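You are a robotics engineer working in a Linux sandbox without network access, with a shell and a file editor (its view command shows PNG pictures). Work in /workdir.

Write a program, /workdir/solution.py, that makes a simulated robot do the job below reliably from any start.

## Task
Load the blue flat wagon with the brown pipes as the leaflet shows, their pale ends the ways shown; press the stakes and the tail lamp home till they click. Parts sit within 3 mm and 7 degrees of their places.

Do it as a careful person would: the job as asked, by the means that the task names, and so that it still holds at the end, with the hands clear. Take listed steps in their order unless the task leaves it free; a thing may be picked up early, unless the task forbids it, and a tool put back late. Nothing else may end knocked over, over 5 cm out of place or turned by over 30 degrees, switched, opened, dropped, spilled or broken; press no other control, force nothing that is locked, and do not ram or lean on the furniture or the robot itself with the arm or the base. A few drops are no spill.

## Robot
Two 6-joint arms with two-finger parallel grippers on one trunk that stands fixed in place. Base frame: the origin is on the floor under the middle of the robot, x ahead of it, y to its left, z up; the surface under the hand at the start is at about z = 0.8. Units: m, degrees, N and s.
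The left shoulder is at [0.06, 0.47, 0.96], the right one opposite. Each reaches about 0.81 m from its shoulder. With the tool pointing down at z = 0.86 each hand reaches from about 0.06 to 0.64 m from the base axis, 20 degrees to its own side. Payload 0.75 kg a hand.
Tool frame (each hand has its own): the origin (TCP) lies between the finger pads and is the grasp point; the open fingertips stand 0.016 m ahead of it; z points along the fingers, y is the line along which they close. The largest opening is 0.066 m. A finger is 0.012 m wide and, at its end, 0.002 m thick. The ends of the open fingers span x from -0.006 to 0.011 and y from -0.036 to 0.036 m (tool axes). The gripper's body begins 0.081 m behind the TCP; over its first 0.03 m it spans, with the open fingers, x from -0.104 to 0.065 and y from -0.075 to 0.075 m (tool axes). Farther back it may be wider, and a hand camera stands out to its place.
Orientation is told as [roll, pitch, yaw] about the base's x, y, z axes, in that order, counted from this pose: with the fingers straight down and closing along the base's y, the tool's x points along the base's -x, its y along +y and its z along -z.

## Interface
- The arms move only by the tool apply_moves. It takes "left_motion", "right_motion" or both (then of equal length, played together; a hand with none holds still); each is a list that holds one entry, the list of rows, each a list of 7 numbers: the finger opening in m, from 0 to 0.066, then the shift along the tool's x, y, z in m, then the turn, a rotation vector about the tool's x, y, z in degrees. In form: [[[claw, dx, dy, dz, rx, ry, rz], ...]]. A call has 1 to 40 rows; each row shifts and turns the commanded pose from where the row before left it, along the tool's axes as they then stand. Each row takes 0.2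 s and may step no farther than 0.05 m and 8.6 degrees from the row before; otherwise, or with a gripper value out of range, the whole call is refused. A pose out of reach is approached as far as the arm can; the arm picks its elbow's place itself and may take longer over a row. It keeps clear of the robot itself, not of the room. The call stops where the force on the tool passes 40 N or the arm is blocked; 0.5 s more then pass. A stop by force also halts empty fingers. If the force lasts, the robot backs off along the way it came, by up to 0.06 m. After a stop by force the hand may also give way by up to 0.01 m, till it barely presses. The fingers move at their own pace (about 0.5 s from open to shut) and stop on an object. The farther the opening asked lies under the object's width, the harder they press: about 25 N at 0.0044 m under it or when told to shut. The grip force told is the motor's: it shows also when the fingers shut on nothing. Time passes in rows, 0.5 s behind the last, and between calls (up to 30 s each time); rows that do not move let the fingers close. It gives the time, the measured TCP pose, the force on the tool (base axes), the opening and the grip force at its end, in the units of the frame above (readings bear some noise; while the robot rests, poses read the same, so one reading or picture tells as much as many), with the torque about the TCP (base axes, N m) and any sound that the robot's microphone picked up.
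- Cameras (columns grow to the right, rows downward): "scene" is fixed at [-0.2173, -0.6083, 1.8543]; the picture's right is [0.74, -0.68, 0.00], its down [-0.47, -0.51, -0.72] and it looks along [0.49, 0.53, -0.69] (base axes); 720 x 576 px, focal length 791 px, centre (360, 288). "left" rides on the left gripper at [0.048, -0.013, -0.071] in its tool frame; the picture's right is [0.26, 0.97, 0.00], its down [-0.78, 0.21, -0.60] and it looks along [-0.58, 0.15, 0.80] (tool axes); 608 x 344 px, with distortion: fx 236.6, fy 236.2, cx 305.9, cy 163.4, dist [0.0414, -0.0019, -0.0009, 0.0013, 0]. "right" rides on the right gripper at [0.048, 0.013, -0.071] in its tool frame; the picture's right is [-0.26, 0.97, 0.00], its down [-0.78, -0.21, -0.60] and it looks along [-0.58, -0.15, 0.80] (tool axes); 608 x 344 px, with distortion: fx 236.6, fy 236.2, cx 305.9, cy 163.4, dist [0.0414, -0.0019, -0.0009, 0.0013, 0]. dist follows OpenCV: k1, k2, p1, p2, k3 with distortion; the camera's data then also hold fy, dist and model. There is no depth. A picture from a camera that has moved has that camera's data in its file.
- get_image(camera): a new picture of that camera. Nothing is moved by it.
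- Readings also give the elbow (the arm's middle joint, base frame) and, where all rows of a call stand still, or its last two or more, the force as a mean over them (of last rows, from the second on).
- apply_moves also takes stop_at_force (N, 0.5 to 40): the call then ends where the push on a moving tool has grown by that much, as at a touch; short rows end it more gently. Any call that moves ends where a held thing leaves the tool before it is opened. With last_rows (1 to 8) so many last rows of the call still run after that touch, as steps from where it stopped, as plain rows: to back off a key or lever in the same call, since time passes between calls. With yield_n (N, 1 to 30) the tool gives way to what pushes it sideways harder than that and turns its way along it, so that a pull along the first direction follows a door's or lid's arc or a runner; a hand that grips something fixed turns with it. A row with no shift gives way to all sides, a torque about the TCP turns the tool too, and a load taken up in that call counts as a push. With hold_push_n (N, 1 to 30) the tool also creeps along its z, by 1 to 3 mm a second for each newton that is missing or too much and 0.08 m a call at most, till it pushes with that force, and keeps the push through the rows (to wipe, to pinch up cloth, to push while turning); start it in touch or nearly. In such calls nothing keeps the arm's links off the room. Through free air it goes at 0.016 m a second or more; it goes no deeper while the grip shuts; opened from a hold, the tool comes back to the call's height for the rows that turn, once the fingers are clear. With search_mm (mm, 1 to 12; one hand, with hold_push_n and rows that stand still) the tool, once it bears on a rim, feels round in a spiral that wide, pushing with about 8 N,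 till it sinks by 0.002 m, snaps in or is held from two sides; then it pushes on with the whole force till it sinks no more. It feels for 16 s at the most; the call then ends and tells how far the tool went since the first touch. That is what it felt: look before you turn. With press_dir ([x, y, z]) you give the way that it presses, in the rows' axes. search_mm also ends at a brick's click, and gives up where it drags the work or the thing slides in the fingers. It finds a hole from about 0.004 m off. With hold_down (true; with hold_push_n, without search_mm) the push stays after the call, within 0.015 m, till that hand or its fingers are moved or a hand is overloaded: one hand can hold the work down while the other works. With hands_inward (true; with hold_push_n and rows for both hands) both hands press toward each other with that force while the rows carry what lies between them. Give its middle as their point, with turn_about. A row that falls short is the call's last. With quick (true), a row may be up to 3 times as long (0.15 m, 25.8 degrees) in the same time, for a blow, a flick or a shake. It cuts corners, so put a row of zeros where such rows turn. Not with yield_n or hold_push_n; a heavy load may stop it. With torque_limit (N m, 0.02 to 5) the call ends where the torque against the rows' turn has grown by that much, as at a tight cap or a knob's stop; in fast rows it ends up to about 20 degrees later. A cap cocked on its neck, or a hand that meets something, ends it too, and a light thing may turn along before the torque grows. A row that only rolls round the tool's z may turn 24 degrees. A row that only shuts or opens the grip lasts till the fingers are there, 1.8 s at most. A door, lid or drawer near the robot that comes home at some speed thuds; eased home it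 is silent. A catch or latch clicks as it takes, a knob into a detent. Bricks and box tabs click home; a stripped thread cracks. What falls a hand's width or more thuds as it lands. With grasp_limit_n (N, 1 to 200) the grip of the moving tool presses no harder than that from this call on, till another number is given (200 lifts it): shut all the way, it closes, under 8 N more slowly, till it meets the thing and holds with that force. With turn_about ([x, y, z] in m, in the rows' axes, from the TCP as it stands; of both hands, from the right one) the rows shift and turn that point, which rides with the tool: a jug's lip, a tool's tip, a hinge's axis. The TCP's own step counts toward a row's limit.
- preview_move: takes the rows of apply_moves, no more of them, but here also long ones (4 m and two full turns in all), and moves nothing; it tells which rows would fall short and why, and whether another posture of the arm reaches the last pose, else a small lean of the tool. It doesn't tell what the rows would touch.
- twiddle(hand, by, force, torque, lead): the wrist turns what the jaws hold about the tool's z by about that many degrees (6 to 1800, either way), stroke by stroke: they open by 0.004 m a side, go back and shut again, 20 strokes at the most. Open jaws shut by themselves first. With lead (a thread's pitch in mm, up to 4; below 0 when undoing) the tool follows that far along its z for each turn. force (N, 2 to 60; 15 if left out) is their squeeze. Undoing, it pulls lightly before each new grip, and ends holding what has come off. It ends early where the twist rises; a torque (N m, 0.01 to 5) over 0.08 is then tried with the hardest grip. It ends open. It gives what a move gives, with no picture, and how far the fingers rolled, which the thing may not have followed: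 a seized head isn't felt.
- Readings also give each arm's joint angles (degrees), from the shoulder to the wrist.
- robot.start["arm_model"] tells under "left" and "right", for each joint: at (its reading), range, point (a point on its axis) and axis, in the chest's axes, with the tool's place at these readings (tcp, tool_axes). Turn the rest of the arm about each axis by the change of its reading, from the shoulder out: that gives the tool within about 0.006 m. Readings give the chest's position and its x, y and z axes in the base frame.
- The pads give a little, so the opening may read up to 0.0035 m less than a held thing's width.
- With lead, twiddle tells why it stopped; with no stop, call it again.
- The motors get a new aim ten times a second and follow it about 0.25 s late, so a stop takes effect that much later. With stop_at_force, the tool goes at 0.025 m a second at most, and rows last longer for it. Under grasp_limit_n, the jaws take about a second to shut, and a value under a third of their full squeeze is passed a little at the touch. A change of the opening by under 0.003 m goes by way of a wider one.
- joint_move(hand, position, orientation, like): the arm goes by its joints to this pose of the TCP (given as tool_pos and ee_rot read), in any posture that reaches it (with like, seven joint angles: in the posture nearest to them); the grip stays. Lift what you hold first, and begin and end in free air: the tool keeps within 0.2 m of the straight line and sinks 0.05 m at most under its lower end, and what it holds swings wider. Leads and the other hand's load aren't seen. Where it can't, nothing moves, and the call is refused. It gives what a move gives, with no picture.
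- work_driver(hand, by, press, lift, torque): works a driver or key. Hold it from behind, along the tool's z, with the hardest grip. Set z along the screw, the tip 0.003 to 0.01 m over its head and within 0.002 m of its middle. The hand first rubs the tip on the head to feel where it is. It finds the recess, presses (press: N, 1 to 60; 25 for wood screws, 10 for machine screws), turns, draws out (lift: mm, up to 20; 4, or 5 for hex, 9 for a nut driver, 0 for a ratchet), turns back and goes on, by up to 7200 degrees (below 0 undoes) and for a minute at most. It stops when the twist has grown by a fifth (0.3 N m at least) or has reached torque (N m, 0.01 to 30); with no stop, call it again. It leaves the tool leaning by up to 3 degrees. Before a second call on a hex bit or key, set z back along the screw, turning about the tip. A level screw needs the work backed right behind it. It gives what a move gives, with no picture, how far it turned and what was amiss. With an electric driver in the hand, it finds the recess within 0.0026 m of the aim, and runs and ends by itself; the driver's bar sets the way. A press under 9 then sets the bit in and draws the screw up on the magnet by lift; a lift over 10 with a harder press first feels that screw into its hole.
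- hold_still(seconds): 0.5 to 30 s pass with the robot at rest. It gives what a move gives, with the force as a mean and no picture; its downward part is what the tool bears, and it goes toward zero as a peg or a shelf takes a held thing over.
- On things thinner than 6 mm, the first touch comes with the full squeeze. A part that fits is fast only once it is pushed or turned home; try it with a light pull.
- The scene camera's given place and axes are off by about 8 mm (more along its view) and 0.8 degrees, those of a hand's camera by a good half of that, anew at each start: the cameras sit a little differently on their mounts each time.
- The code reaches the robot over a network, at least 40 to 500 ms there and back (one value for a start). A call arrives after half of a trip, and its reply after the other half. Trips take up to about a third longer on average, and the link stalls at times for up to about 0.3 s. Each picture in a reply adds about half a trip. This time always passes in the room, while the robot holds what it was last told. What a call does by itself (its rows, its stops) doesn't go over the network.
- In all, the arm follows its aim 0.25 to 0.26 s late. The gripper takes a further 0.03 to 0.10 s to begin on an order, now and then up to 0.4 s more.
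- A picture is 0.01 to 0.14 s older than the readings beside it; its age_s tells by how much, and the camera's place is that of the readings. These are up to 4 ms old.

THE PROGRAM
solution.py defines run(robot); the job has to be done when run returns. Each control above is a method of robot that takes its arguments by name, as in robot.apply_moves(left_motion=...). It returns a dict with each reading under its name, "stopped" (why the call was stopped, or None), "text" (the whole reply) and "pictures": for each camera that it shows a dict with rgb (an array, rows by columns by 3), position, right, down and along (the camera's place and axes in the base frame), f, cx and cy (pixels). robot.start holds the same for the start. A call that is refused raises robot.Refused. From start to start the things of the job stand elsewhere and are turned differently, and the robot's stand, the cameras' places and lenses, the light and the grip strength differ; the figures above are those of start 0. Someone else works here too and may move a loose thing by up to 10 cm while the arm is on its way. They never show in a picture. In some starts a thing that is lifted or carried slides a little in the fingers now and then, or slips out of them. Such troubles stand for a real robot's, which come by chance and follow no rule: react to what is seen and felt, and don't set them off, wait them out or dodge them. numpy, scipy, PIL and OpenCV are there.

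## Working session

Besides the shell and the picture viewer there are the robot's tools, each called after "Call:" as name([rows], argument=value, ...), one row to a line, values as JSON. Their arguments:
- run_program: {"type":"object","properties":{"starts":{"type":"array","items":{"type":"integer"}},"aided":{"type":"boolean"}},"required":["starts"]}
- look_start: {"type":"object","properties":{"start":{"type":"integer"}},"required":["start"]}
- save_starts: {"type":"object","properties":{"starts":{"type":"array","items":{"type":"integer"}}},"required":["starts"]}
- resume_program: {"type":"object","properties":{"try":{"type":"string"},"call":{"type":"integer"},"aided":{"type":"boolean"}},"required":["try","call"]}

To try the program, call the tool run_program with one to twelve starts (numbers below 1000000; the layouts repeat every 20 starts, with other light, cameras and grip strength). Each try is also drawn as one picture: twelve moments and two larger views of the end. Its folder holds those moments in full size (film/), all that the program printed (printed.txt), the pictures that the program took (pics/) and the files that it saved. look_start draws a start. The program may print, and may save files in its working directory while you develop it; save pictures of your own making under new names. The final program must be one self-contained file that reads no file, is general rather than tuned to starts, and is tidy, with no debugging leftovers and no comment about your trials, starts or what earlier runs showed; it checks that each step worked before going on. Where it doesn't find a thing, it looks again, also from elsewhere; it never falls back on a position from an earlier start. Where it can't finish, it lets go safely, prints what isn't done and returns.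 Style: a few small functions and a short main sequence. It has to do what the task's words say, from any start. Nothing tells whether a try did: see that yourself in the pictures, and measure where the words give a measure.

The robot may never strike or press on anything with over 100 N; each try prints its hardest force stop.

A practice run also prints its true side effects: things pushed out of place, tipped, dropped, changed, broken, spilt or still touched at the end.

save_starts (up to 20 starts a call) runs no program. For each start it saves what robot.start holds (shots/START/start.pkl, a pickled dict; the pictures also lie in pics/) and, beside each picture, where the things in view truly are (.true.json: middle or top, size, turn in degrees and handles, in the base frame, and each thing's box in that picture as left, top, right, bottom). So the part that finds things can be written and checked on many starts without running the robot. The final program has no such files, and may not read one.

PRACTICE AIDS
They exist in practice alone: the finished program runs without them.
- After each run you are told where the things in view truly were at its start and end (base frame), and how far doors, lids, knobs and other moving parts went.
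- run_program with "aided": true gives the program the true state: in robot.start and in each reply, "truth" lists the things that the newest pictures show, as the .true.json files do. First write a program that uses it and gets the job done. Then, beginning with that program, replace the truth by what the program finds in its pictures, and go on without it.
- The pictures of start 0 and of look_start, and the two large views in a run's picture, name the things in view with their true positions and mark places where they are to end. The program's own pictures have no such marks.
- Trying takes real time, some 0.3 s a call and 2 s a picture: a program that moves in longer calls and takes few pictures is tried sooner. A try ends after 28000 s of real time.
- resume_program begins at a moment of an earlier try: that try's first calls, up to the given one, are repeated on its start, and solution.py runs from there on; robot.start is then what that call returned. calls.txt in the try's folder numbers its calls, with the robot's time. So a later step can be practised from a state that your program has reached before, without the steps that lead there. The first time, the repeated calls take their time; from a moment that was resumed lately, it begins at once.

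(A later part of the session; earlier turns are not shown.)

```bash
cd /workdir && ls && cat build.sh && wc -l src/* && cat src/a_geometry.py src/b_vision.py
```

```text
__pycache__
build.sh
dev
pics
runs
shots
solution.py
src
start0
tools
#!/bin/bash
# build.sh [experiment]: dev build; build.sh final: strips DBG lines
cd /workdir/src
if [ "$1" = final ]; then cat [a-w]_*.py | grep -v '# DBG$' > ../solution.py; else cat [a-w]_*.py x_dev.py $1 > ../solution.py; fi
python -m py_compile ../solution.py && wc -l ../solution.py
  114 src/a_geometry.py
  131 src/b_vision.py
  241 src/c_arm.py
   76 src/d_scene.py
   35 src/e4.py
   14 src/e5.py
  139 src/e_parts.py
  138 src/f_motion.py
   32 src/x_dev.py
  920 total
"""Loads the pipe wagon as its leaflet shows.

Lengths are in mm and angles in degrees. Poses are 4x4 matrices in the wagon's frame: the origin
is on the loading board under the wagon's middle, y runs along the wagon away from its lamp pin,
z is up. Each arm finds its own place and joint errors in that frame by looking at the wagon.
"""
import itertools

import cv2
import numpy as np
from scipy.ndimage import gaussian_filter1d
from scipy.spatial.transform import Rotation


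class Setback(Exception):
    """A step did not work out."""


# ---------------------------------------------------------------- poses and solids

X, Y, Z = np.eye(3)


def shift(x=0.0, y=0.0, z=0.0):
    place = np.stack(np.broadcast_arrays(x, y, z), -1)
    pose = np.tile(np.eye(4), place.shape[:-1] + (1, 1))
    pose[..., :3, 3] = place
    return pose


def spin(axis, angle):
    angle = np.radians(angle)
    i, j = {"x": (1, 2), "y": (2, 0), "z": (0, 1)}[axis]
    pose = np.tile(np.eye(4), np.shape(angle) + (1, 1))
    pose[..., i, i] = pose[..., j, j] = np.cos(angle)
    pose[..., j, i], pose[..., i, j] = np.sin(angle), -np.sin(angle)
    return pose


def twist(step):
    """The pose for a shift followed by a rotation vector."""
    step = np.array(step, float)
    pose = shift(step[..., 0], step[..., 1], step[..., 2])
    pose[..., :3, :3] = Rotation.from_rotvec(step[..., 3:], degrees=True).as_matrix()
    return pose


def untwist(pose):
    turn = Rotation.from_matrix(pose[..., :3, :3].copy()).as_rotvec(degrees=True)
    return np.concatenate([pose[..., :3, 3], turn], -1)


def inv(pose):
    return np.linalg.inv(pose)


def norm(vector):
    return np.linalg.norm(vector, axis=-1)


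def unit(vector):
    return vector / (norm(vector)[..., None] + 1e-12)


def moved(pose, points):
    return points @ np.swapaxes(pose[..., :3, :3], -1, -2) + pose[..., None, :3, 3]


def combinations(*values):
    """One flat array for each argument; together they run through all combinations."""
    return [grid.ravel().astype(float) for grid in np.meshgrid(*values, indexing="ij")]


class Solid:
    """A box, or a cylinder about its z axis."""

    def __init__(self, pose, half, is_round=False):
        self.pose, self.half, self.is_round = pose, np.array(half, float), is_round
        self.extent = np.abs(pose[:3, :3]) @ self.half

    def at(self, pose):
        return Solid(pose @ self.pose, self.half, self.is_round)

    def distance(self, points):
        local = np.abs((points - self.pose[:3, 3]) @ self.pose[:3, :3])
        if self.is_round:
            over = np.stack([norm(local[..., :2]), local[..., 2]], -1) - self.half[1:]
        else:
            over = local - self.half
        return norm(np.maximum(over, 0)) + np.minimum(over.max(-1), 0)


def box(*spans):
    spans = np.array(spans, float)
    return Solid(shift(*spans.mean(1)), np.abs(spans[:, 1] - spans[:, 0]) / 2)


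def post(x, y, radius, low, high):
    return Solid(shift(x, y, (low + high) / 2), [radius, radius, (high - low) / 2], True)


def distance(points, solids, limit=40.0):
    """How far each point is from the nearest solid, up to a limit."""
    flat = points.reshape(-1, 3)
    result = np.full(len(flat), limit)
    x, y, z = np.ascontiguousarray(flat.T)
    for solid in solids:
        (cx, cy, cz), (rx, ry, rz) = solid.pose[:3, 3], solid.extent + limit
        near = np.flatnonzero((abs(z - cz) < rz) & (abs(y - cy) < ry) & (abs(x - cx) < rx))
        if len(near):
            result[near] = np.minimum(result[near], solid.distance(flat[near]))
    return result.reshape(points.shape[:-1])


# ---------------------------------------------------------------- fitting outlines to pictures

# How an edge shows: weights on the logarithms of red, green and blue that grow towards the
# inside of the thing, and whether it is a thin dark line instead of a step.
BLUE = (-2, 0, 2, 0)
RED = (1.4, -1.4, 0, 0)
YELLOW = (0.4, 0.9, -1.3, 0)
BROWN = (2.6, -2, -0.6, 0)
WOOD = (2.2, 0.6, -1.5, 0)
DARK = (-0.67, -0.67, -0.67, 0)
SEAM = (2.8, 2.8, 2.8, 1)
COARSE = (5, 4, 3, 2, 2, 1.5, 1.2, 1, 0.8, 0.8)
FINE = (2, 1.5, 1.2, 1, 0.8, 0.8)


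def edge(points, along, inward, look):
    columns = (points, along, inward, look)
    return np.hstack([np.broadcast_to(c, (len(points), np.shape(c)[-1])) for c in columns])


def line(start, end, inward, look, count):
    start, end = np.array(start, float), np.array(end, float)
    points = start + (np.arange(count)[:, None] + 0.5) / count * (end - start)
    return edge(points, unit(end - start), inward, look)


def circle(centre, radius, look, count=20):
    out = spin("z", np.arange(count) * 360 / count)[:, :3, 0]
    return edge(centre + radius * out, np.cross(Z, out), -out, look)


class View:
    """A hand camera's picture, with the camera's pose and the pixels the fingers leave free."""

    def __init__(self, picture, q, width):
        self.lens = {key: picture[key] for key in ("f", "fy", "cx", "cy", "dist")}
        self.rgb, self.q, self.width = picture["rgb"], q, width
        self.log = np.log(cv2.GaussianBlur(self.rgb.astype(np.float32), (0, 0), 0.5) + 12)
        self.free = np.ones(self.rgb.shape[:2], np.float32)
        self.pose = np.eye(4)

    def project(self, points):
        local = (points - self.pose[:3, 3]) @ self.pose[:3, :3]
        depth = np.maximum(local[..., 2], 1.0)
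        x, y = local[..., 0] / depth, local[..., 1] / depth
        k1, k2, p1, p2, _ = self.lens["dist"]
        square = np.minimum(x * x + y * y, 4)
        scale = 1 + k1 * square + k2 * square ** 2
        u = x * scale + 2 * p1 * x * y + p2 * (square + 2 * x * x)
        v = y * scale + 2 * p2 * x * y + p1 * (square + 2 * y * y)
        return np.stack([self.lens["cx"] + self.lens["f"] * u,
                         self.lens["cy"] + self.lens["fy"] * v], -1)

    def colours(self, tint):
        """How much each pixel looks like each material, given the board's tint."""
        red = self.log[..., 0] - self.log[..., 1] - tint[0]
        yellow = self.log[..., 1] - self.log[..., 2] - tint[1]
        maps = {"yellow": np.clip((yellow - red - 0.18) / 0.2, 0, 1),
                "red": np.clip((red - yellow - 0.33) / 0.2, 0, 1)}
        maps["brown"] = np.clip((red - 0.7 * yellow - 0.06) / 0.08, 0, 1) * (1 - maps["red"])
        maps["wood"] = np.clip((red + yellow - 0.08) / 0.15, 0, 1) * np.clip(1 - sum(maps.values()), 0, 1)
        return {name: cv2.GaussianBlur(image * self.free, (0, 0), 1).astype(np.float32)
                for name, image in maps.items()}

    def sees(self, points, solids=()):
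        """Which points are in the picture and hidden neither by the fingers nor by solids."""
        seen = sample(self.free, self.project(points), cv2.BORDER_CONSTANT) > 0.99
        if solids and seen.any():
            to_eye = self.pose[:3, 3] - points[seen]
            steps = np.r_[1.5, 3:100:3, 100:300:8]
            steps = np.minimum(steps, norm(to_eye)[:, None])[..., None]
            rays = points[seen][:, None] + steps * unit(to_eye)[:, None]
            seen[seen] = distance(rays, solids, 1.0).min(1) > -0.2
        return seen


def sample(image, pixels, border=cv2.BORDER_REPLICATE):
    flat = np.clip(pixels.reshape(-1, 2), -1e4, 1e4).astype(np.float32)
    grid = np.pad(flat, ((0, 512 - len(flat) % 512), (0, 0))).reshape(-1, 512, 2)
    values = cv2.remap(image, grid, None, cv2.INTER_LINEAR, borderMode=border)
    return values.reshape(-1, *image.shape[2:])[:len(flat)].reshape(pixels.shape[:-1] + image.shape[2:])


def trace(view, edges, pose):
    """Edge points in the picture: pixels, pixels per mm of shift, and the ways along and inward."""
    points = moved(pose, edges[:, :3])
    pixels = view.project(points)
    slope = np.stack([view.project(points + 0.01 * axis) - pixels for axis in pose[:3, :3].T], -1) * 100
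    along = unit(np.einsum("nij,nj->ni", slope, edges[:, 3:6]))
    across = along[:, ::-1] * (-1, 1)
    return pixels, slope, along, across * np.sign(np.einsum("ni,nij,nj->n", across, slope, edges[:, 6:9]))[:, None]


def match(view, edges, pose, blur):
    """For each edge point: how far off the picture shows it, how clearly, and its derivatives."""
    pixels, slope, along, across = trace(view, edges, pose)
    offsets = np.arange(-int(3 * blur) - 4, int(3 * blur) + 4.1, 0.5)
    path = pixels[:, None] + offsets[:, None] * across[:, None]
    colours = sum(sample(view.log, path + k * along[:, None]) for k in (-1.2, 0, 1.2)) / 3
    profile = np.einsum("nmc,nc->nm", colours, edges[:, 9:12])
    response = np.where(edges[:, 12:] == 1, 10 * gaussian_filter1d(profile, 1.5, order=2),
                        6 * gaussian_filter1d(profile, 1.2, order=1))
    response = np.maximum(response, 0)
    before, here, after = response[:, 5:-7], response[:, 6:-6], response[:, 7:-5]
    is_peak = (here >= before) & (here > after)
    peaks = offsets[6:-6] + is_peak * 0.25 * (before - after) / np.minimum(before + after - 2 * here, -1e-9)
    votes = is_peak * np.minimum(here, 0.7) ** 2 * np.exp(-0.5 * (peaks / blur) ** 2)
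    total = votes.sum(1)
    pull = np.einsum("ni,nij->nj", across, slope)
    jacobian = np.hstack([pull, np.radians(np.cross(edges[:, :3], pull))])
    return (votes * peaks).sum(1) / (total + 1e-9), total / (total + 0.15), jacobian


class Fit:
    """Moves an outline onto a picture, from a guess that may be off by `spread` in its own axes."""

    def __init__(self, view, edges, guess, spread, blurs=COARSE, start=None):
        prior = np.diag(1 / np.square(spread, dtype=float))
        self.pose = guess if start is None else start
        self.support, self.share, self.information = 0.0, 0.0, prior * 0
        for blur in blurs if len(edges) else ():
            error, weight, jacobian = match(view, edges, self.pose, blur)
            trust = weight / (1 + len(edges) / 25) / min(blur, 1) ** 2 * 4
            self.information = jacobian.T @ (jacobian * trust[:, None])
            drift = untwist(inv(guess) @ self.pose)
            step = np.linalg.solve(self.information + prior, jacobian.T @ (trust * error) - prior @ drift)
            self.pose = self.pose @ twist(step)
            self.support, self.share = weight.sum(), weight.mean()
        self.covariance = np.linalg.inv(self.information + prior)
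```

```bash
cd /workdir && cat src/c_arm.py
```

```text
# ---------------------------------------------------------------- the arms

UPPER_ARM, FOREARM, HAND = np.array([59.55, 0, 300]), 300.0, 199.7
JOINT_LOW = np.array([-170, -95, 27, -168, 8, -168])
JOINT_HIGH = np.array([170, 65, 165, 168, 120, 168])
WIDE_OPEN = 66.0
# A finger's section by its z in the tool frame: z, its two ends in x, its inner and outer face.
FINGER = np.array([(-62, -24, 32, 4, 24), (-30, -17, 22, 4, 19.5), (-12, -11, 14.5, 2.5, 14.1),
                   (16, -1.1, 8.4, 0, 2.3)])


def links(side, q):
    """The poses of elbow, wrist and tool, from the shoulder."""
    q = np.moveaxis(q, -1, 0)
    elbow = spin("z", side * q[0]) @ spin("y", q[1]) @ shift(*UPPER_ARM) @ spin("y", q[2] - 90)
    wrist = elbow @ shift(x=FOREARM) @ spin("x", side * q[3]) @ spin("y", q[4])
    return elbow, wrist, wrist @ spin("x", side * q[5]) @ spin("y", 90) @ shift(z=HAND)


def joints(side, tool):
    """The joint angles for a tool pose given from the shoulder; NaN where it is too far."""
    x, y, z = np.moveaxis(tool[..., :3, 3] - HAND * tool[..., :3, 2], -1, 0)
    span, upper = np.sqrt(x * x + y * y + z * z), norm(UPPER_ARM)
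    crank, heading = np.degrees(np.arctan2(UPPER_ARM[0], UPPER_ARM[2])), np.degrees(np.arctan2(y, x))
    with np.errstate(invalid="ignore"):
        lift = np.arccos((upper ** 2 + span ** 2 - FOREARM ** 2) / (2 * upper * span))
        bend = np.arccos((span ** 2 - upper ** 2 - FOREARM ** 2) / (2 * upper * FOREARM))
    lean, bend = np.degrees(np.arctan2(np.hypot(x, y), z) - lift) - crank, np.degrees(bend) + crank
    m = spin("y", 90 - lean - bend) @ spin("z", -heading) @ tool @ spin("y", -90)
    wrist = np.degrees([side * np.arctan2(m[..., 1, 0], -m[..., 2, 0]),
                        np.arccos(np.clip(m[..., 0, 0], -1, 1)),
                        side * np.arctan2(m[..., 0, 1], m[..., 0, 2])])
    return np.stack([side * heading, lean, bend, *wrist], -1)


def finger_section(z):
    return [np.interp(z, FINGER[:, 0], column) for column in FINGER.T[1:]]


def finger_outline(width):
    edges = []
    for s in (-1, 1):
        y = s * width / 2
        edges += [line((8.42, y + s * 2.3, 16), (14.15, y + s * 14.11, -12), -X, DARK, 24),
                  line((7.5, y, 16), (0, y, 16), s * Y, DARK, 10),
                  line((-1.12, y, 16), (-15.45, y + s * 3.77, -25), X, DARK, 30)]
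    return np.vstack(edges)


def hand_balls(side):
    """Balls that fill the shut hand: x, y, z, radius, and which way each goes as the hand opens."""
    balls = []
    for z in (15, 13, 10.5, 7, 2, -4, -11, -19, -28, -38, -49, -60):
        low, high, inner, outer = finger_section(z)
        r = (outer - inner) / 2
        for x in np.linspace(low + 0.8 * r, high - 0.8 * r, 3):
            balls += [(x, s * (inner + r), z, r, s) for s in (-1, 1)]
    balls += [(x, y, -92, 22, 0) for x in (-12, 16) for y in np.linspace(-60, 60, 6)]
    balls += [(55, 13 * side, -77, 17, 0), (45, 13 * side, -100, 20, 0)]
    balls += [(x, 0, z, 28, 0) for x in (-82, -55) for z in (-108, -128)]
    balls += [(0, 0, z, 39, 0) for z in (-130, -160, -190)]
    return np.array(balls)


class Joints:
    """Learns how far each joint rests from its aim, by its load and the way it last moved."""

    def __init__(self):
        self.gain = np.array([(0, 0, 0.33, 0), (2.6, 0, 0.35, 1.1), (3.4, 0, 0.4, 1.1),
                              (6, 0, 0.25, 2), (6, 0, 0.25, 2), (0, 0, 0.3, 0)])
        self.doubt = np.array([np.diag(np.square([s, 0.2, 0.12, s / 2])) for s in (0, 1, 1, 6, 6, 0)])

    @staticmethod
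    def terms(side, q, way):
        elbow, wrist, tool = links(side, q[..., None, :] + np.vstack([np.zeros(6), 0.01 * np.eye(6)]))
        height = 0.3 * elbow[..., 2, 3] + 0.4 * wrist[..., 2, 3] + 0.3 * tool[..., 2, 3]
        load = np.degrees(height[..., :1] - height[..., 1:]) / 10
        return np.stack([load, np.ones_like(load), -way + 0 * load, -way * abs(load)], -1)

    def lag(self, side, q, way):
        return (self.terms(side, q, way) * self.gain).sum(-1)

    def learn(self, side, q, way, lag):
        for j, terms in enumerate(self.terms(side, q, way)):
            doubt = self.doubt[j] + np.diag(np.square([0, 0.03, 0.02, 0]))
            gain = doubt @ terms / (terms @ doubt @ terms + 0.1 ** 2)
            if way[j]:
                self.gain[j] += gain * np.clip(lag[j] - terms @ self.gain[j], -1, 1)
                self.doubt[j] = doubt - np.outer(gain, terms @ doubt)


class Arm:
    """One arm with its camera, and what it has learnt about its own errors."""

    def __init__(self, robot, name):
        self.robot, self.name, self.side = robot, name, -1 if name == "left" else 1
        start = robot.start
        self.shoulder = np.round(1000 * np.array(start["chest position"])) + (60, -470 * self.side, 0)
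        self.read(start)
        self.aim, self.way, self.opening = None, np.zeros(6), WIDE_OPEN
        self.soft, self.balls, self.sightings = Joints(), hand_balls(self.side), []
        self.given_mount = inv(self.reading) @ self.told_camera(start["pictures"][name])
        self.mount = self.given_mount
        # The shoulder's place, the offsets of the joints and a small twist of the hand.
        self.errors = np.r_[self.shoulder - (0, 0, BOARD_HEIGHT), np.zeros(12)]
        self.load = None

    def read(self, reply):
        turn = Rotation.from_euler("xyz", reply[self.name + "_ee_rot"], degrees=True).as_matrix()
        self.reading = shift(*(1000 * np.array(reply[self.name + "_tool_pos"]) - self.shoulder))
        self.reading[:3, :3] = turn * (-1, 1, -1)
        self.q = joints(self.side, self.reading)
        self.width = 1000 * reply[self.name + "_width"]
        self.force = np.array(reply[self.name + "_contact_force"])
        self.reply = reply

    def told_camera(self, picture):
        pose = shift(*(1000 * np.array(picture["position"]) - self.shoulder))
        axes = np.array([picture["right"], picture["down"], picture["along"]]).T
        pose[:3, :3] = Rotation.from_matrix(axes).as_matrix()
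        return pose

    def tool(self, q=None, errors=None):
        q, errors = self.q if q is None else q, self.errors if errors is None else errors
        return shift(*errors[:3]) @ links(self.side, q + errors[3:9])[2] @ twist(errors[9:])

    def solve(self, tool):
        """The joint readings that put the tool at a pose; NaN where the arm cannot."""
        q = joints(self.side, shift(*-self.errors[:3]) @ tool @ inv(twist(self.errors[9:])))
        q = q - self.errors[3:9]
        return np.where(((q > JOINT_LOW) & (q < JOINT_HIGH)).all(-1, keepdims=True), q, np.nan)

    def body(self, q, opening):
        """Centres and radii of balls that fill hand and arm."""
        elbow, wrist, _ = links(self.side, q + self.errors[3:9])
        hand = moved(self.tool(q), self.balls[:, :3] + np.outer(self.balls[:, 4], Y) * opening / 2)
        forearm = moved(elbow, np.outer(np.linspace(0, FOREARM, 7), X))
        upper = elbow[..., None, :3, 3] * np.linspace(0.3, 0.85, 4)[:, None]
        limbs = np.concatenate([forearm, upper], -2) + self.errors[:3]
        return np.concatenate([hand, limbs], -2), np.r_[self.balls[:, 3], np.full(11, 42)]

    def take_command(self):
        """Gives the arm an aim that is known exactly, where it stands."""
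        self.aim = self.q - self.soft.lag(self.side, self.q, 0)
        pose = links(self.side, self.aim)[2]
        turn = Rotation.from_matrix(pose[:3, :3] * (-1, 1, -1)).as_euler("xyz", degrees=True)
        self.read(self.robot.joint_move(hand=self.name, orientation=turn.tolist(),
                                        position=((pose[:3, 3] + self.shoulder) / 1000).tolist()))

    def send(self, aims, **options):
        """Plays joint aims as rows; returns why the robot stopped early, if it did."""
        poses = links(self.side, np.vstack([self.aim, aims]))[2]
        rows = []
        for step in untwist(inv(poses[:-1]) @ poses[1:]):
            count = int(max(norm(step[:3]) / 49, norm(step[3:]) / 8.5)) + 1
            parts = twist(np.outer(np.arange(count + 1) / count, step))
            rows += [[self.opening / 1000, *(row[:3] / 1000), *row[3:]]
                     for row in untwist(inv(parts[:-1]) @ parts[1:])]
        for first in range(0, len(rows), 40):
            motion = {self.name + "_motion": [np.array(rows[first:first + 40]).tolist()]}
            self.read(self.robot.apply_moves(**motion, **options))
            if self.reply["stopped"]:
                self.aim, self.way = self.q, np.zeros(6)
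                return self.reply["stopped"]
        self.aim = aims[-1]
        return None

    def follow(self, path, touching=False, **options):
        """Moves along joint readings, one a row, aiming past the joints' sag and friction."""
        ways, last, way = [], self.q, np.zeros(6)
        for q in path:
            moving = abs(q - last) > 0.03
            way, last = np.where(moving, np.sign(q - last), way), np.where(moving, q, last)
            ways.append(way)
        stopped = self.send(path - self.soft.lag(self.side, path, np.array(ways)), **options)
        if not stopped and not touching:
            self.soft.learn(self.side, self.q, way, self.q - self.aim)
        note("follow", self.name, path[-1], way, self.q, self.aim, stopped)  # DBG
        return stopped

    def look(self):
        picture = self.robot.get_image(camera=self.name)["pictures"][self.name]
        view = View(picture, joints(self.side, self.told_camera(picture) @ inv(self.given_mount)), self.width)
        self.locate(view)
        note("view", self.name, view)  # DBG
        return view

    def locate(self, view):
        """Gives a picture its pose and masks the fingers in it."""
        view.pose = self.mount
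        view.free[:] = 0
        view.free[3:-3, 3:-3] = 1
        for s in (-1, 1):
            for levels in ((16, -12), (-12, -30), (-30, -45)):
                corners = [(x, s * (view.width / 2 + y), z) for z in levels for section in [finger_section(z)]
                           for x in section[:2] for y in section[2:]]
                hull = cv2.convexHull(np.clip(view.project(np.array(corners)), -3e3, 3e3).astype(np.int32))
                cv2.fillConvexPoly(view.free, hull, 0)
                cv2.polylines(view.free, [hull], True, 0, 6)
        view.pose = self.tool(view.q) @ self.mount

    def find_fingers(self, views):
        """Finds how the camera sits on the hand from the fingers, which stay dark in all pictures."""
        mean = np.mean([view.rgb for view in views], 0).astype(np.float32)
        view = View({**views[0].lens, "rgb": mean}, None, WIDE_OPEN)
        view.log, view.pose = 2 * np.log(mean + 80), self.given_mount
        edges = finger_outline(WIDE_OPEN)
        light = cv2.GaussianBlur(np.clip((mean.max(2) - 35) / 35, 0, 1), (0, 0), 1)
        places = np.stack(combinations(*[np.arange(-18, 18.1, step) for step in (1, 1, 2)]), -1)
        pixels, inward = view.project(edges[::2, :3] + places[:, None]), trace(view, edges[::2], np.eye(4))[3]
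        contrast = sample(light, pixels - 3 * inward) - 2 * sample(light, pixels + 3 * inward)
        fit = Fit(view, edges, shift(*places[contrast.mean(1).argmax()]), (5, 5, 5, 0.4, 0.4, 0.4))
        note("fingers", self.name, untwist(fit.pose), fit.share)  # DBG
        if fit.share < 0.5:
            raise Setback(f"the {self.name} camera does not show the fingers")
        self.mount = inv(fit.pose) @ self.given_mount
        note("mount", self.name, self.mount)  # DBG

    def calibrate(self, view, fit):
        """Adds a sighting of the wagon and fits the arm's errors to all sightings."""
        floor = np.diag(np.square([0.25, 0.25, 0.25, 0.1, 0.1, 0.1]))
        whiten = np.linalg.cholesky(np.linalg.inv(fit.covariance + floor)).T
        self.sightings.append((view.q, inv(view.pose) @ fit.pose, whiten))
        q, wagon, whiten = map(np.array, zip(*self.sightings))
        usual = np.r_[self.errors[:2], self.shoulder[2] - BOARD_HEIGHT, np.zeros(12)]
        spread = np.r_[100, 100, 6, np.full(6, 2.5), np.full(3, 2.0), np.full(3, 0.5)]

        def misfit(errors):
            return np.einsum("nij,nj->ni", whiten, untwist(self.tool(q, errors) @ self.mount @ wagon))

        for round_ in range(6):
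            now = misfit(self.errors)
            weight = 1 / np.sqrt(1 + (round_ > 1) * np.square(now).sum(1, keepdims=True) / 25)
            slopes = [(weight * (misfit(self.errors + 0.01 * e) - now)).ravel() * 100 for e in np.eye(15)]
            system = np.vstack([np.transpose(slopes), np.diag(1 / spread)])
            wanted = np.r_[-(weight * now).ravel(), (usual - self.errors) / spread]
            self.errors = self.errors + np.linalg.lstsq(system, wanted, rcond=None)[0]
        self.locate(view)
        note("calibrated", self.name, self.errors, norm(now))  # DBG
```

```bash
cd /workdir && cat src/d_scene.py src/e_parts.py src/f_motion.py
```

```text
# ---------------------------------------------------------------- the wagon and its surroundings

BOARD_HEIGHT = 814.0
DECK, SOCKET_TOP = 51.4, 63.0
SOCKETS = [(x, y) for x in (38, -38) for y in (-42, 42)]
PIN = (0, -99)
BOARD = ((-188, 99), (-314, 560))
CRADLES = [(-162 + 47 * number, -224) for number in range(6)]
LEAFLET = Solid(shift(-19, 342, 128) @ spin("y", 30) @ shift(x=2), (4, 213, 151))
WAGON = [box((-44.5, 44.5), (-111, 111), (36, DECK)), box((-36, 36), (-124, 124), (0, 46)),
         *[post(x, y, 7, DECK, SOCKET_TOP) for x, y in SOCKETS],
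         *[box((-32, 32), (y - 6, y + 6), (DECK, 57)) for y in (-42, 42)],
         *[box((-7, 7), (y - 6, y + 6), (DECK, 63)) for y in (-42, 42)],
         post(*PIN, 2, DECK, 63)]
FIXTURES = [box((-230, 900), (-900, 900), (-100, 0)),
            LEAFLET, box((10, 130), (135, 550), (0, 160)),
            *[box((s * 44, s * 57), (-21, 21), (0, 48)) for s in (-1, 1)],
            *[box((-34, 34), (s * 124, s * 134), (0, 52)) for s in (-1, 1)],
            *[box((x - 13, x + 13), (y + d - 4, y + d + 4), (0, 10)) for x, y in CRADLES for d in (-42, 42)],
            post(121, -231, 9, 0, 205), box((110, 130), (-300, -215), (170, 205)),
            box((100, 128), (-240, -162), (0, 6)), box((110, 135), (-215, -160), (0, 65)),
            box((-115, 5), (-480, -338), (0, 75)),
            box((160, 230), (-110, 150), (0, 110))]


def wagon_outline():
    edges = [circle((*PIN, 52.2), 8, RED)]
    for s in (-1, 1):
        for low, high in ((-105, -55), (-30, 30), (55, 105)):
            edges += [line((s * 41.4, low, DECK), (s * 41.4, high, DECK), s * X, BLUE, 12),
                      line((s * 44.4, low, DECK), (s * 44.4, high, DECK), -s * X, BLUE, 12)]
        edges += [line((-40, s * 108.3, DECK), (40, s * 108.3, DECK), s * Y, BLUE, 18),
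                  line((-40, s * 111, DECK), (40, s * 111, DECK), -s * Y, BLUE, 18)]
    for x, y in SOCKETS:
        edges += [circle((x, y, SOCKET_TOP), 4.1, DARK), circle((x, y, SOCKET_TOP), 7.4, BLUE)]
    edges += [line((-40, y, DECK), (40, y, DECK), Y, SEAM, 12) for y in range(-100, 101, 10)
              if abs(y) != 40]
    return np.vstack(edges)


WAGON_OUTLINE = wagon_outline()


def fit_wagon(view, solids, spread, guess=np.eye(4), blurs=COARSE):
    edges = WAGON_OUTLINE[view.sees(moved(guess, WAGON_OUTLINE[:, :3]), [solid.at(guess) for solid in solids])]
    return Fit(view, edges, guess, spread, blurs)


def search_wagon(view, centre, reach):
    """Fits the wagon, which may be anywhere within `reach` of a point."""
    colour = view.log - np.median(view.log[view.free > 0], 0)
    lit = view.free * (view.rgb.max(2) > 35)
    blue = cv2.GaussianBlur(np.clip((colour[..., 2] - colour[..., 0] - 0.15) / 0.3, 0, 1) * lit, (0, 0), 1.5)
    red = cv2.GaussianBlur(np.clip((colour[..., 0] - colour[..., 1] - 0.4) / 0.3, 0, 1) * lit, (0, 0), 1.5)
    frame = [(x, y, 59) for x in range(-40, 41, 10) for y in (-42, 42)]
    frame += [(x, y, DECK) for x in (-43, 43) for y in range(-100, 101, 25)]
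    frame += [(x, y, DECK) for x in (-30, 0, 30) for y in (-110, 110)]
    planks = [(x, y, DECK) for x in (-25, 0, 25) for y in (-90, -65, -20, 0, 20, 65, 90)]
    span = np.arange(-reach, reach + 1, 6)
    x, y, z, yaw = combinations(centre[0] + span, centre[1] + span, (-20, 0, 20), np.arange(-12, 13, 4))
    poses = shift(x, y, z) @ spin("z", yaw)
    poses = poses[sample(blue, view.project(moved(poses, np.array(frame[6:12])))).mean(1) > 0.15]
    if not len(poses):
        return None
    score = sum(weight * sample(image, view.project(moved(poses, np.array(points))), cv2.BORDER_CONSTANT).mean(1)
                for image, points, weight in ((blue, frame, 1), (blue, planks, -1), (red, [(*PIN, 53)], 0.15)))
    fits = []
    for guess in poses[np.argsort(-score)[:6]]:
        for tilt in ((0, 0), (5, 0), (-5, 0), (0, 5), (0, -5)):
            fit = fit_wagon(view, (), (20, 20, 20, 5, 5, 5), guess @ shift(z=DECK) @ twist((0, 0, 0, *tilt, 0)) @ shift(z=-DECK))
            fits.append(fit_wagon(view, (), (20, 20, 20, 5, 5, 5), fit.pose, FINE))
    best = max(fits, key=lambda fit: fit.support * fit.share)
    note("search", untwist(best.pose), best.support, best.share, score.max())  # DBG
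    return best if best.support > 60 and best.share > 0.35 else None


# ---------------------------------------------------------------- the parts (long axis: x)

UPRIGHT = spin("y", -90)
# The top of half a saddle, as x and z from its middle: hump, groove and shoulder.
SADDLE_TOP = np.array([(0, 6), (5, 6), (19, -1.5), (31, 4.5)])
RING_TOP = 2.5


def rod(radius, start, end):
    return post(0, 0, radius, start, end).at(spin("y", 90))


def rod_outline(eye, radius, start, end, look, ends=(-1, 1), spacing=3.0):
    """The silhouette of a cylinder round the x axis."""
    facing = np.degrees(np.arctan2(eye[2], eye[1]))
    grazing = np.degrees(np.arccos(min(radius / norm(eye[1:]), 1)))
    edges = [line(start * X + radius * out, end * X + radius * out, -out, look, int((end - start) / spacing))
             for out in spin("x", facing + np.array([-grazing, grazing]))[:, :3, 1]]
    for side in ends:
        out = spin("x", np.arange(0, 360, 15))[:, :3, 1]
        rim = (start if side < 0 else end) * X + radius * out
        on_silhouette = (((eye - rim) * out).sum(1) > 0) != (side * (eye - rim)[:, 0] > 0)
        edges.append(edge(rim, np.cross(X, out), -out - side * X, look)[on_silhouette])
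    return np.vstack(edges)


def stake_outline(eye):
    return np.vstack([rod_outline(eye, 4, -39, 39, YELLOW, (), 2),
                      rod_outline(eye, 3.6, -39.8, 39.8, YELLOW, spacing=100)])


def pipe_outline(eye):
    return np.vstack([rod_outline(eye, 11, -75, 60, BROWN, (-1,), 4),
                      rod_outline(eye, 12.7, 62, 75, WOOD, (1,))])


def lamp_outline(eye):
    return np.vstack([rod_outline(eye, 7, -12, -5, RED, spacing=1.5), rod_outline(eye, 7, 4, 9, RED, spacing=1.5)])


def saddle_outline(eye):
    edges = []
    for end in (-1, 1):
        for (x0, z0), (x1, z1) in zip(SADDLE_TOP, SADDLE_TOP[1:]):
            edges += [line((end * x0, 6 * s, z0), (end * x1, 6 * s, z1), -s * Y, WOOD, int((x1 - x0) / 2.4))
                      for s in (-1, 1)]
        rim = circle((38 * end, 0, RING_TOP), 7, WOOD, 24)
        edges += [rim[abs(rim[:, 0]) > 34], circle((38 * end, 0, RING_TOP - 0.6), 4.5, np.negative(WOOD), 24)]
    return np.vstack(edges)


def marks(colour, weight, xs, ys=(0,), z=0):
    """Points of a part that have a colour, or with a weight below zero have not."""
    return colour, weight, np.stack(combinations(xs, ys, z), -1)


class Kind:
    """What is known of a kind of part: its shape, its looks and the ways it can lie."""

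    def __init__(self, name, count, width, solids, balls, outline, colours, rests):
        self.name, self.count, self.width, self.solids = name, count, width, solids
        self.balls = np.array([(x, 0, z, radius) for x, z, radius in balls], float)
        self.outline, self.colours, self.rests = outline, colours, rests


STAKE = Kind("stake", 4, 8, [rod(4, -40, 40)], [(x, 0, 4) for x in np.linspace(-36, 36, 13)], stake_outline,
             [marks("yellow", 1, range(-24, 37, 10)), marks("yellow", -0.5, (-10, 20), (-9, 9))],
             [shift(z=40) @ UPRIGHT, shift(z=4)])
PIPE = Kind("pipe", 6, 22, [rod(11, -75, 62), rod(12.7, 62, 75)],
            [(x, 0, 11) for x in np.linspace(-66, 54, 13)] + [(65, 0, 13)], pipe_outline,
            [marks("brown", 1, range(-66, 55, 20), (-6, 6)), marks("brown", -0.5, (-55, -20, 20, 50), (-18, 18)),
             marks("brown", -0.3, (-86, 72))],
            [shift(z=15)])
SADDLE = Kind("saddle", 4, 12, [box((-31, 31), (-6, 6), (-6, -1.5)), box((-9, 9), (-6, 6), (-6, 4)),
                                *[post(x, 0, 7, -6, RING_TOP) for x in (-38, 38)]],
              [(x, 0, 6) for x in np.linspace(-39, 39, 11)], saddle_outline,
              [marks("wood", 0.8, range(-28, 29, 8), (-3, 3), 2), marks("wood", 0.2, (-38, 38), (-6, 6), 2),
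               marks("wood", -0.6, (-30, -10, 10, 30), (-14, 14)), marks("wood", -0.3, (-52, 52))],
              [shift(z=6)])
LAMP = Kind("lamp", 1, 14, [rod(7, -12, 9), rod(3, 9, 12)], [(-5, 0, 7), (4, 0, 7)], lamp_outline,
            [marks("red", 1, (8, 10), (-3, 3), (-3, 3)), marks("red", -0.6, (9,), (-13, 13), (-13, 13))],
            [shift(z=12) @ UPRIGHT, shift(z=7)])
KINDS = (STAKE, PIPE, SADDLE, LAMP)


def fit_part(view, kind, guess, frame, spread, solids, blurs=COARSE):
    """Fits a part whose guess is as doubtful as `spread` in the axes of `frame`."""
    inside, pose = inv(frame) @ guess, guess
    for schedule in (blurs, FINE):
        edges = kind.outline((inv(pose) @ view.pose)[:3, 3])
        seen = view.sees(moved(pose, edges[:, :3]), solids + [solid.at(pose) for solid in kind.solids])
        edges = edges[seen]
        edges[:, :3] = moved(inside, edges[:, :3])
        edges[:, 3:9] = (edges[:, 3:9].reshape(-1, 3) @ inside[:3, :3].T).reshape(-1, 6)
        fit = Fit(view, edges, frame, spread, schedule, pose @ inv(inside))
        pose = fit.pose @ inside
    fit.pose, fit.seen = pose, seen.mean()
    return fit


def likeness(view, maps, kind, poses):
    return sum(weight * sample(maps[colour], view.project(moved(poses, points)), cv2.BORDER_CONSTANT).mean(-1)
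               for colour, weight, points in kind.colours)


def board_tint(views):
    """The board's colour in one camera, from its brightest and greyest pixels."""
    points = np.stack(combinations(*[np.arange(*span, 8) for span in BOARD], 0), -1)
    colour = np.vstack([sample(view.log, view.project(points[view.sees(points, WAGON + [LEAFLET])])) for view in views])
    colour = colour[colour.sum(1) > np.median(colour.sum(1))]
    tint = -np.diff(colour, axis=1)
    return np.median(tint[tint.sum(1) < np.percentile(tint.sum(1), 60)], 0)


def search_parts(view, tint, kind, solids):
    """Fits of the parts of a kind that lie or stand on or beside the board."""
    maps, found = view.colours(tint), []
    ground = np.stack(combinations(np.arange(-195, 150, 3), np.arange(-330, 560, 3), 0), -1)
    for rest in kind.rests:
        colour, _, points = kind.colours[0]
        middle = ground + moved(rest, points).mean(0) * Z
        middle = middle[sample(maps[colour], view.project(middle), cv2.BORDER_CONSTANT) > 0.3]
        middle = middle[view.sees(middle, solids) & (norm(middle - view.pose[:3, 3]) < 400)]
        yaws = [0] if rest[2, 0] > 0.5 else np.arange(0, 180 if kind is SADDLE else 360, 6)
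        poses = (shift(middle[:, :1], middle[:, 1:2]) @ spin("z", np.array(yaws)) @ rest).reshape(-1, 4, 4)
        poses = poses[sample(maps[colour], view.project(moved(poses, points[[1, -2]]))).min(1) > 0.1]
        scores = likeness(view, maps, kind, poses) if len(poses) else np.zeros(0)
        for _ in range(kind.count + 2):
            if not len(poses) or scores.max() < 0.45:
                break
            guess = poses[scores.argmax()]
            fit = fit_part(view, kind, guess, shift(*guess[:3, 3]), (5, 5, 3 if kind is PIPE else 1, 2, 2, 8), solids)
            fit.likeness = likeness(view, maps, kind, fit.pose)
            found.append(fit)
            apart = distance(poses[:, :3, 3], [solid.at(guess) for solid in kind.solids]) > 6
            poses, scores = poses[apart], scores[apart]
    return found


# ---------------------------------------------------------------- moving among things

def clearance(arm, q, opening, solids, load=None):
    """The least gap between solids and the arm, with balls for its load in the tool frame."""
    centres, radii = arm.body(q, opening)
    if load is not None:
        centres = np.concatenate([centres, moved(arm.tool(q), load[:, :3])], -2)
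        radii = np.r_[radii, load[:, 3]]
    return np.minimum((distance(centres, solids, 70.0) - radii).min(-1), 28)


def between(arm, start, end, step=5.0):
    """Joint readings on the way to `end`, so close that no part of the hand skips a step."""
    tools = arm.tool(np.linspace(start, end, 6))
    change = untwist(inv(tools[:-1]) @ tools[1:])
    length = (norm(change[:, :3]) + 2.5 * norm(change[:, 3:])).sum()
    return np.linspace(start, end, int(length / step) + 2)[1:]


def straight(arm, start, end, step=4.0):
    """Joint readings that take the tool along a straight line."""
    change = untwist(inv(start) @ end)
    count = int((norm(change[:3]) + 2 * norm(change[3:])) / step) + 1
    return arm.solve(start @ twist(np.outer(np.arange(1, count + 1) / count, change)))


def travel(arm, goal, solids, margin=16.0):
    """Moves to joint readings, over the top of what is in the way and slowly where it is near."""
    load = arm.load.balls_in_hand() if arm.load else None
    opening = max(arm.opening, arm.width)

    def gaps(path):
        return clearance(arm, path, opening, solids, load)

    def raised(q):
        tool = arm.tool(q)
        inward = unit((arm.errors[:3] - tool[:3, 3]) * (1, 1, 0))
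        options = [arm.solve(shift(*(up * Z + back * inward)) @ tool)
                   for up, back in ((30, 12), (60, 30), (100, 60), (150, 100), (200, 150))]
        return [q] + [option for option in options if not np.isnan(option[0])]

    ends = np.array([arm.q, goal])
    end_gaps, end_places = gaps(ends) - 1.5, arm.tool(ends)[:, :3, 3]
    vias = sorted(itertools.product(raised(arm.q), raised(goal)),
                  key=lambda via: norm(np.diff([arm.q, *via, goal], axis=0)).sum())
    for first, second in vias:
        path = np.vstack([between(arm, a, b) for a, b in ((arm.q, first), (first, second), (second, goal))])
        from_ends = norm(arm.tool(path)[:, None, :3, 3] - end_places)
        room = gaps(path)
        if (room >= np.minimum(margin, (end_gaps + 0.15 * from_ends).min(1))).all():
            break
    else:
        raise Setback("there is no free way")
    rows, index = [], 0
    while index < len(path) - 1:
        ahead = room[max(index - 4, 0):index + 10].min()
        index += int(np.clip(min(ahead / 4, (len(path) - index) / 2), 1, 7))
        rows.append(path[min(index, len(path) - 1)])
    return arm.follow(np.array(rows))


def viewpoints(arm, target, ranges, solids, margin=16.0):
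    """Joint readings from which the camera has a point in the clear part of its picture."""
    length, heading, tilt, roll = combinations(ranges, np.arange(0, 360, 30), (4, 16, 28, 40, 52), np.arange(0, 360, 20))
    eye = arm.mount[:3, 3]
    sight = shift(*eye) @ spin("z", 15 * arm.side) @ spin("y", -20)
    tool = (shift(*target) @ spin("z", heading) @ spin("y", 180 - tilt) @ spin("z", roll)
            @ shift(z=-length) @ inv(sight))
    q = arm.solve(tool)
    usable = ~np.isnan(q[:, 0]) & (abs(q[:, 3]) < 70) & (abs(q[:, 5]) < 150) & (q[:, 4] > 20) & (q[:, 2] > 32)
    q, tilt = q[usable], tilt[usable]
    free = clearance(arm, q, max(arm.opening, arm.width), solids) >= margin
    return q[free], tilt[free]


def look_at(arm, target, length, solids, margin=16.0):
    """A picture of a point, taken from about `length` away and as steeply as the arm can."""
    q, tilt = viewpoints(arm, target, length, solids, margin)
    if not len(q):
        return None
    travel(arm, q[np.argmin(tilt + 0.1 * norm(q - arm.q) + 0.1 * abs(q[:, 3]))], solids, margin)
    return arm.look()


def rest(arm, solids):
    """Draws the arm back to its own side."""
    goal = joints(arm.side, shift(210, 70 * arm.side, 130) @ spin("y", 180))
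    if norm(goal - arm.q) > 5:
        travel(arm, goal, solids)


def find_wagon(arm, other):
    """The arm's first sighting of the wagon, from where it starts or from further places."""
    views = []
    known = other.errors[:2] - other.shoulder[:2] if other.sightings else None
    for x, y, lean in ((None, None, None), (270, 100, 15), (270, 40, 25), (300, 160, 0), (250, -20, 10)):
        if x is not None:
            goal = joints(arm.side, shift(*((x, y - 130 * (arm.side + 1) / 2, 1080) - arm.shoulder)) @ spin("y", 180 - lean))
            arm.follow(between(arm, arm.q, goal, 25))
        views.append(arm.look())
        if len(views) < 2:
            continue
        arm.find_fingers(views)
        for view in views[::-1]:
            arm.locate(view)
            fit = search_wagon(view, (500, 100), 250) if known is None else search_wagon(view, -known, 70)
            if fit:
                arm.errors[:2] -= fit.pose[:2, 3]
                seen = inv(view.pose) @ fit.pose
                arm.locate(view)
                fit.pose = view.pose @ seen
                arm.calibrate(view, fit)
                return views
    raise Setback(f"the {arm.name} camera does not find the wagon")


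def calibrate(arm, views, solids, count):
    """Looks at the wagon from postures as unlike as can be; returns the pictures."""
    for number in range(count):
        ranges = (300,) if number == 0 else (220, 280) if number < 3 else (150, 200, 260)
        q, tilt = viewpoints(arm, (0, -15, DECK), ranges, solids, 27 if number < 3 else 20)
        if not len(q):
            continue
        used = np.array([sighting[0] for sighting in arm.sightings])
        novelty = norm((q[:, None] - used) * (3, 1.5, 1, 1, 1, 0.6)).min(1)
        choice = np.argmax(np.minimum(novelty, 25 + 20 * number) - 0.8 * tilt - 0.1 * norm(q - arm.q))
        travel(arm, q[choice], solids, 20)
        view = arm.look()
        views.append(view)
        fit = search_wagon(view, (0, 0), 36) if number < 3 else fit_wagon(view, WAGON, (5, 5, 5, 2, 2, 2))
        if fit:
            fit = fit_wagon(view, WAGON + [LEAFLET], (20, 20, 20, 5, 5, 5), fit.pose, FINE)
            note("wagon", untwist(fit.pose), fit.support, fit.share)  # DBG
            if fit.support > 60 and fit.share > 0.35:
                arm.calibrate(view, fit)
    return views
```

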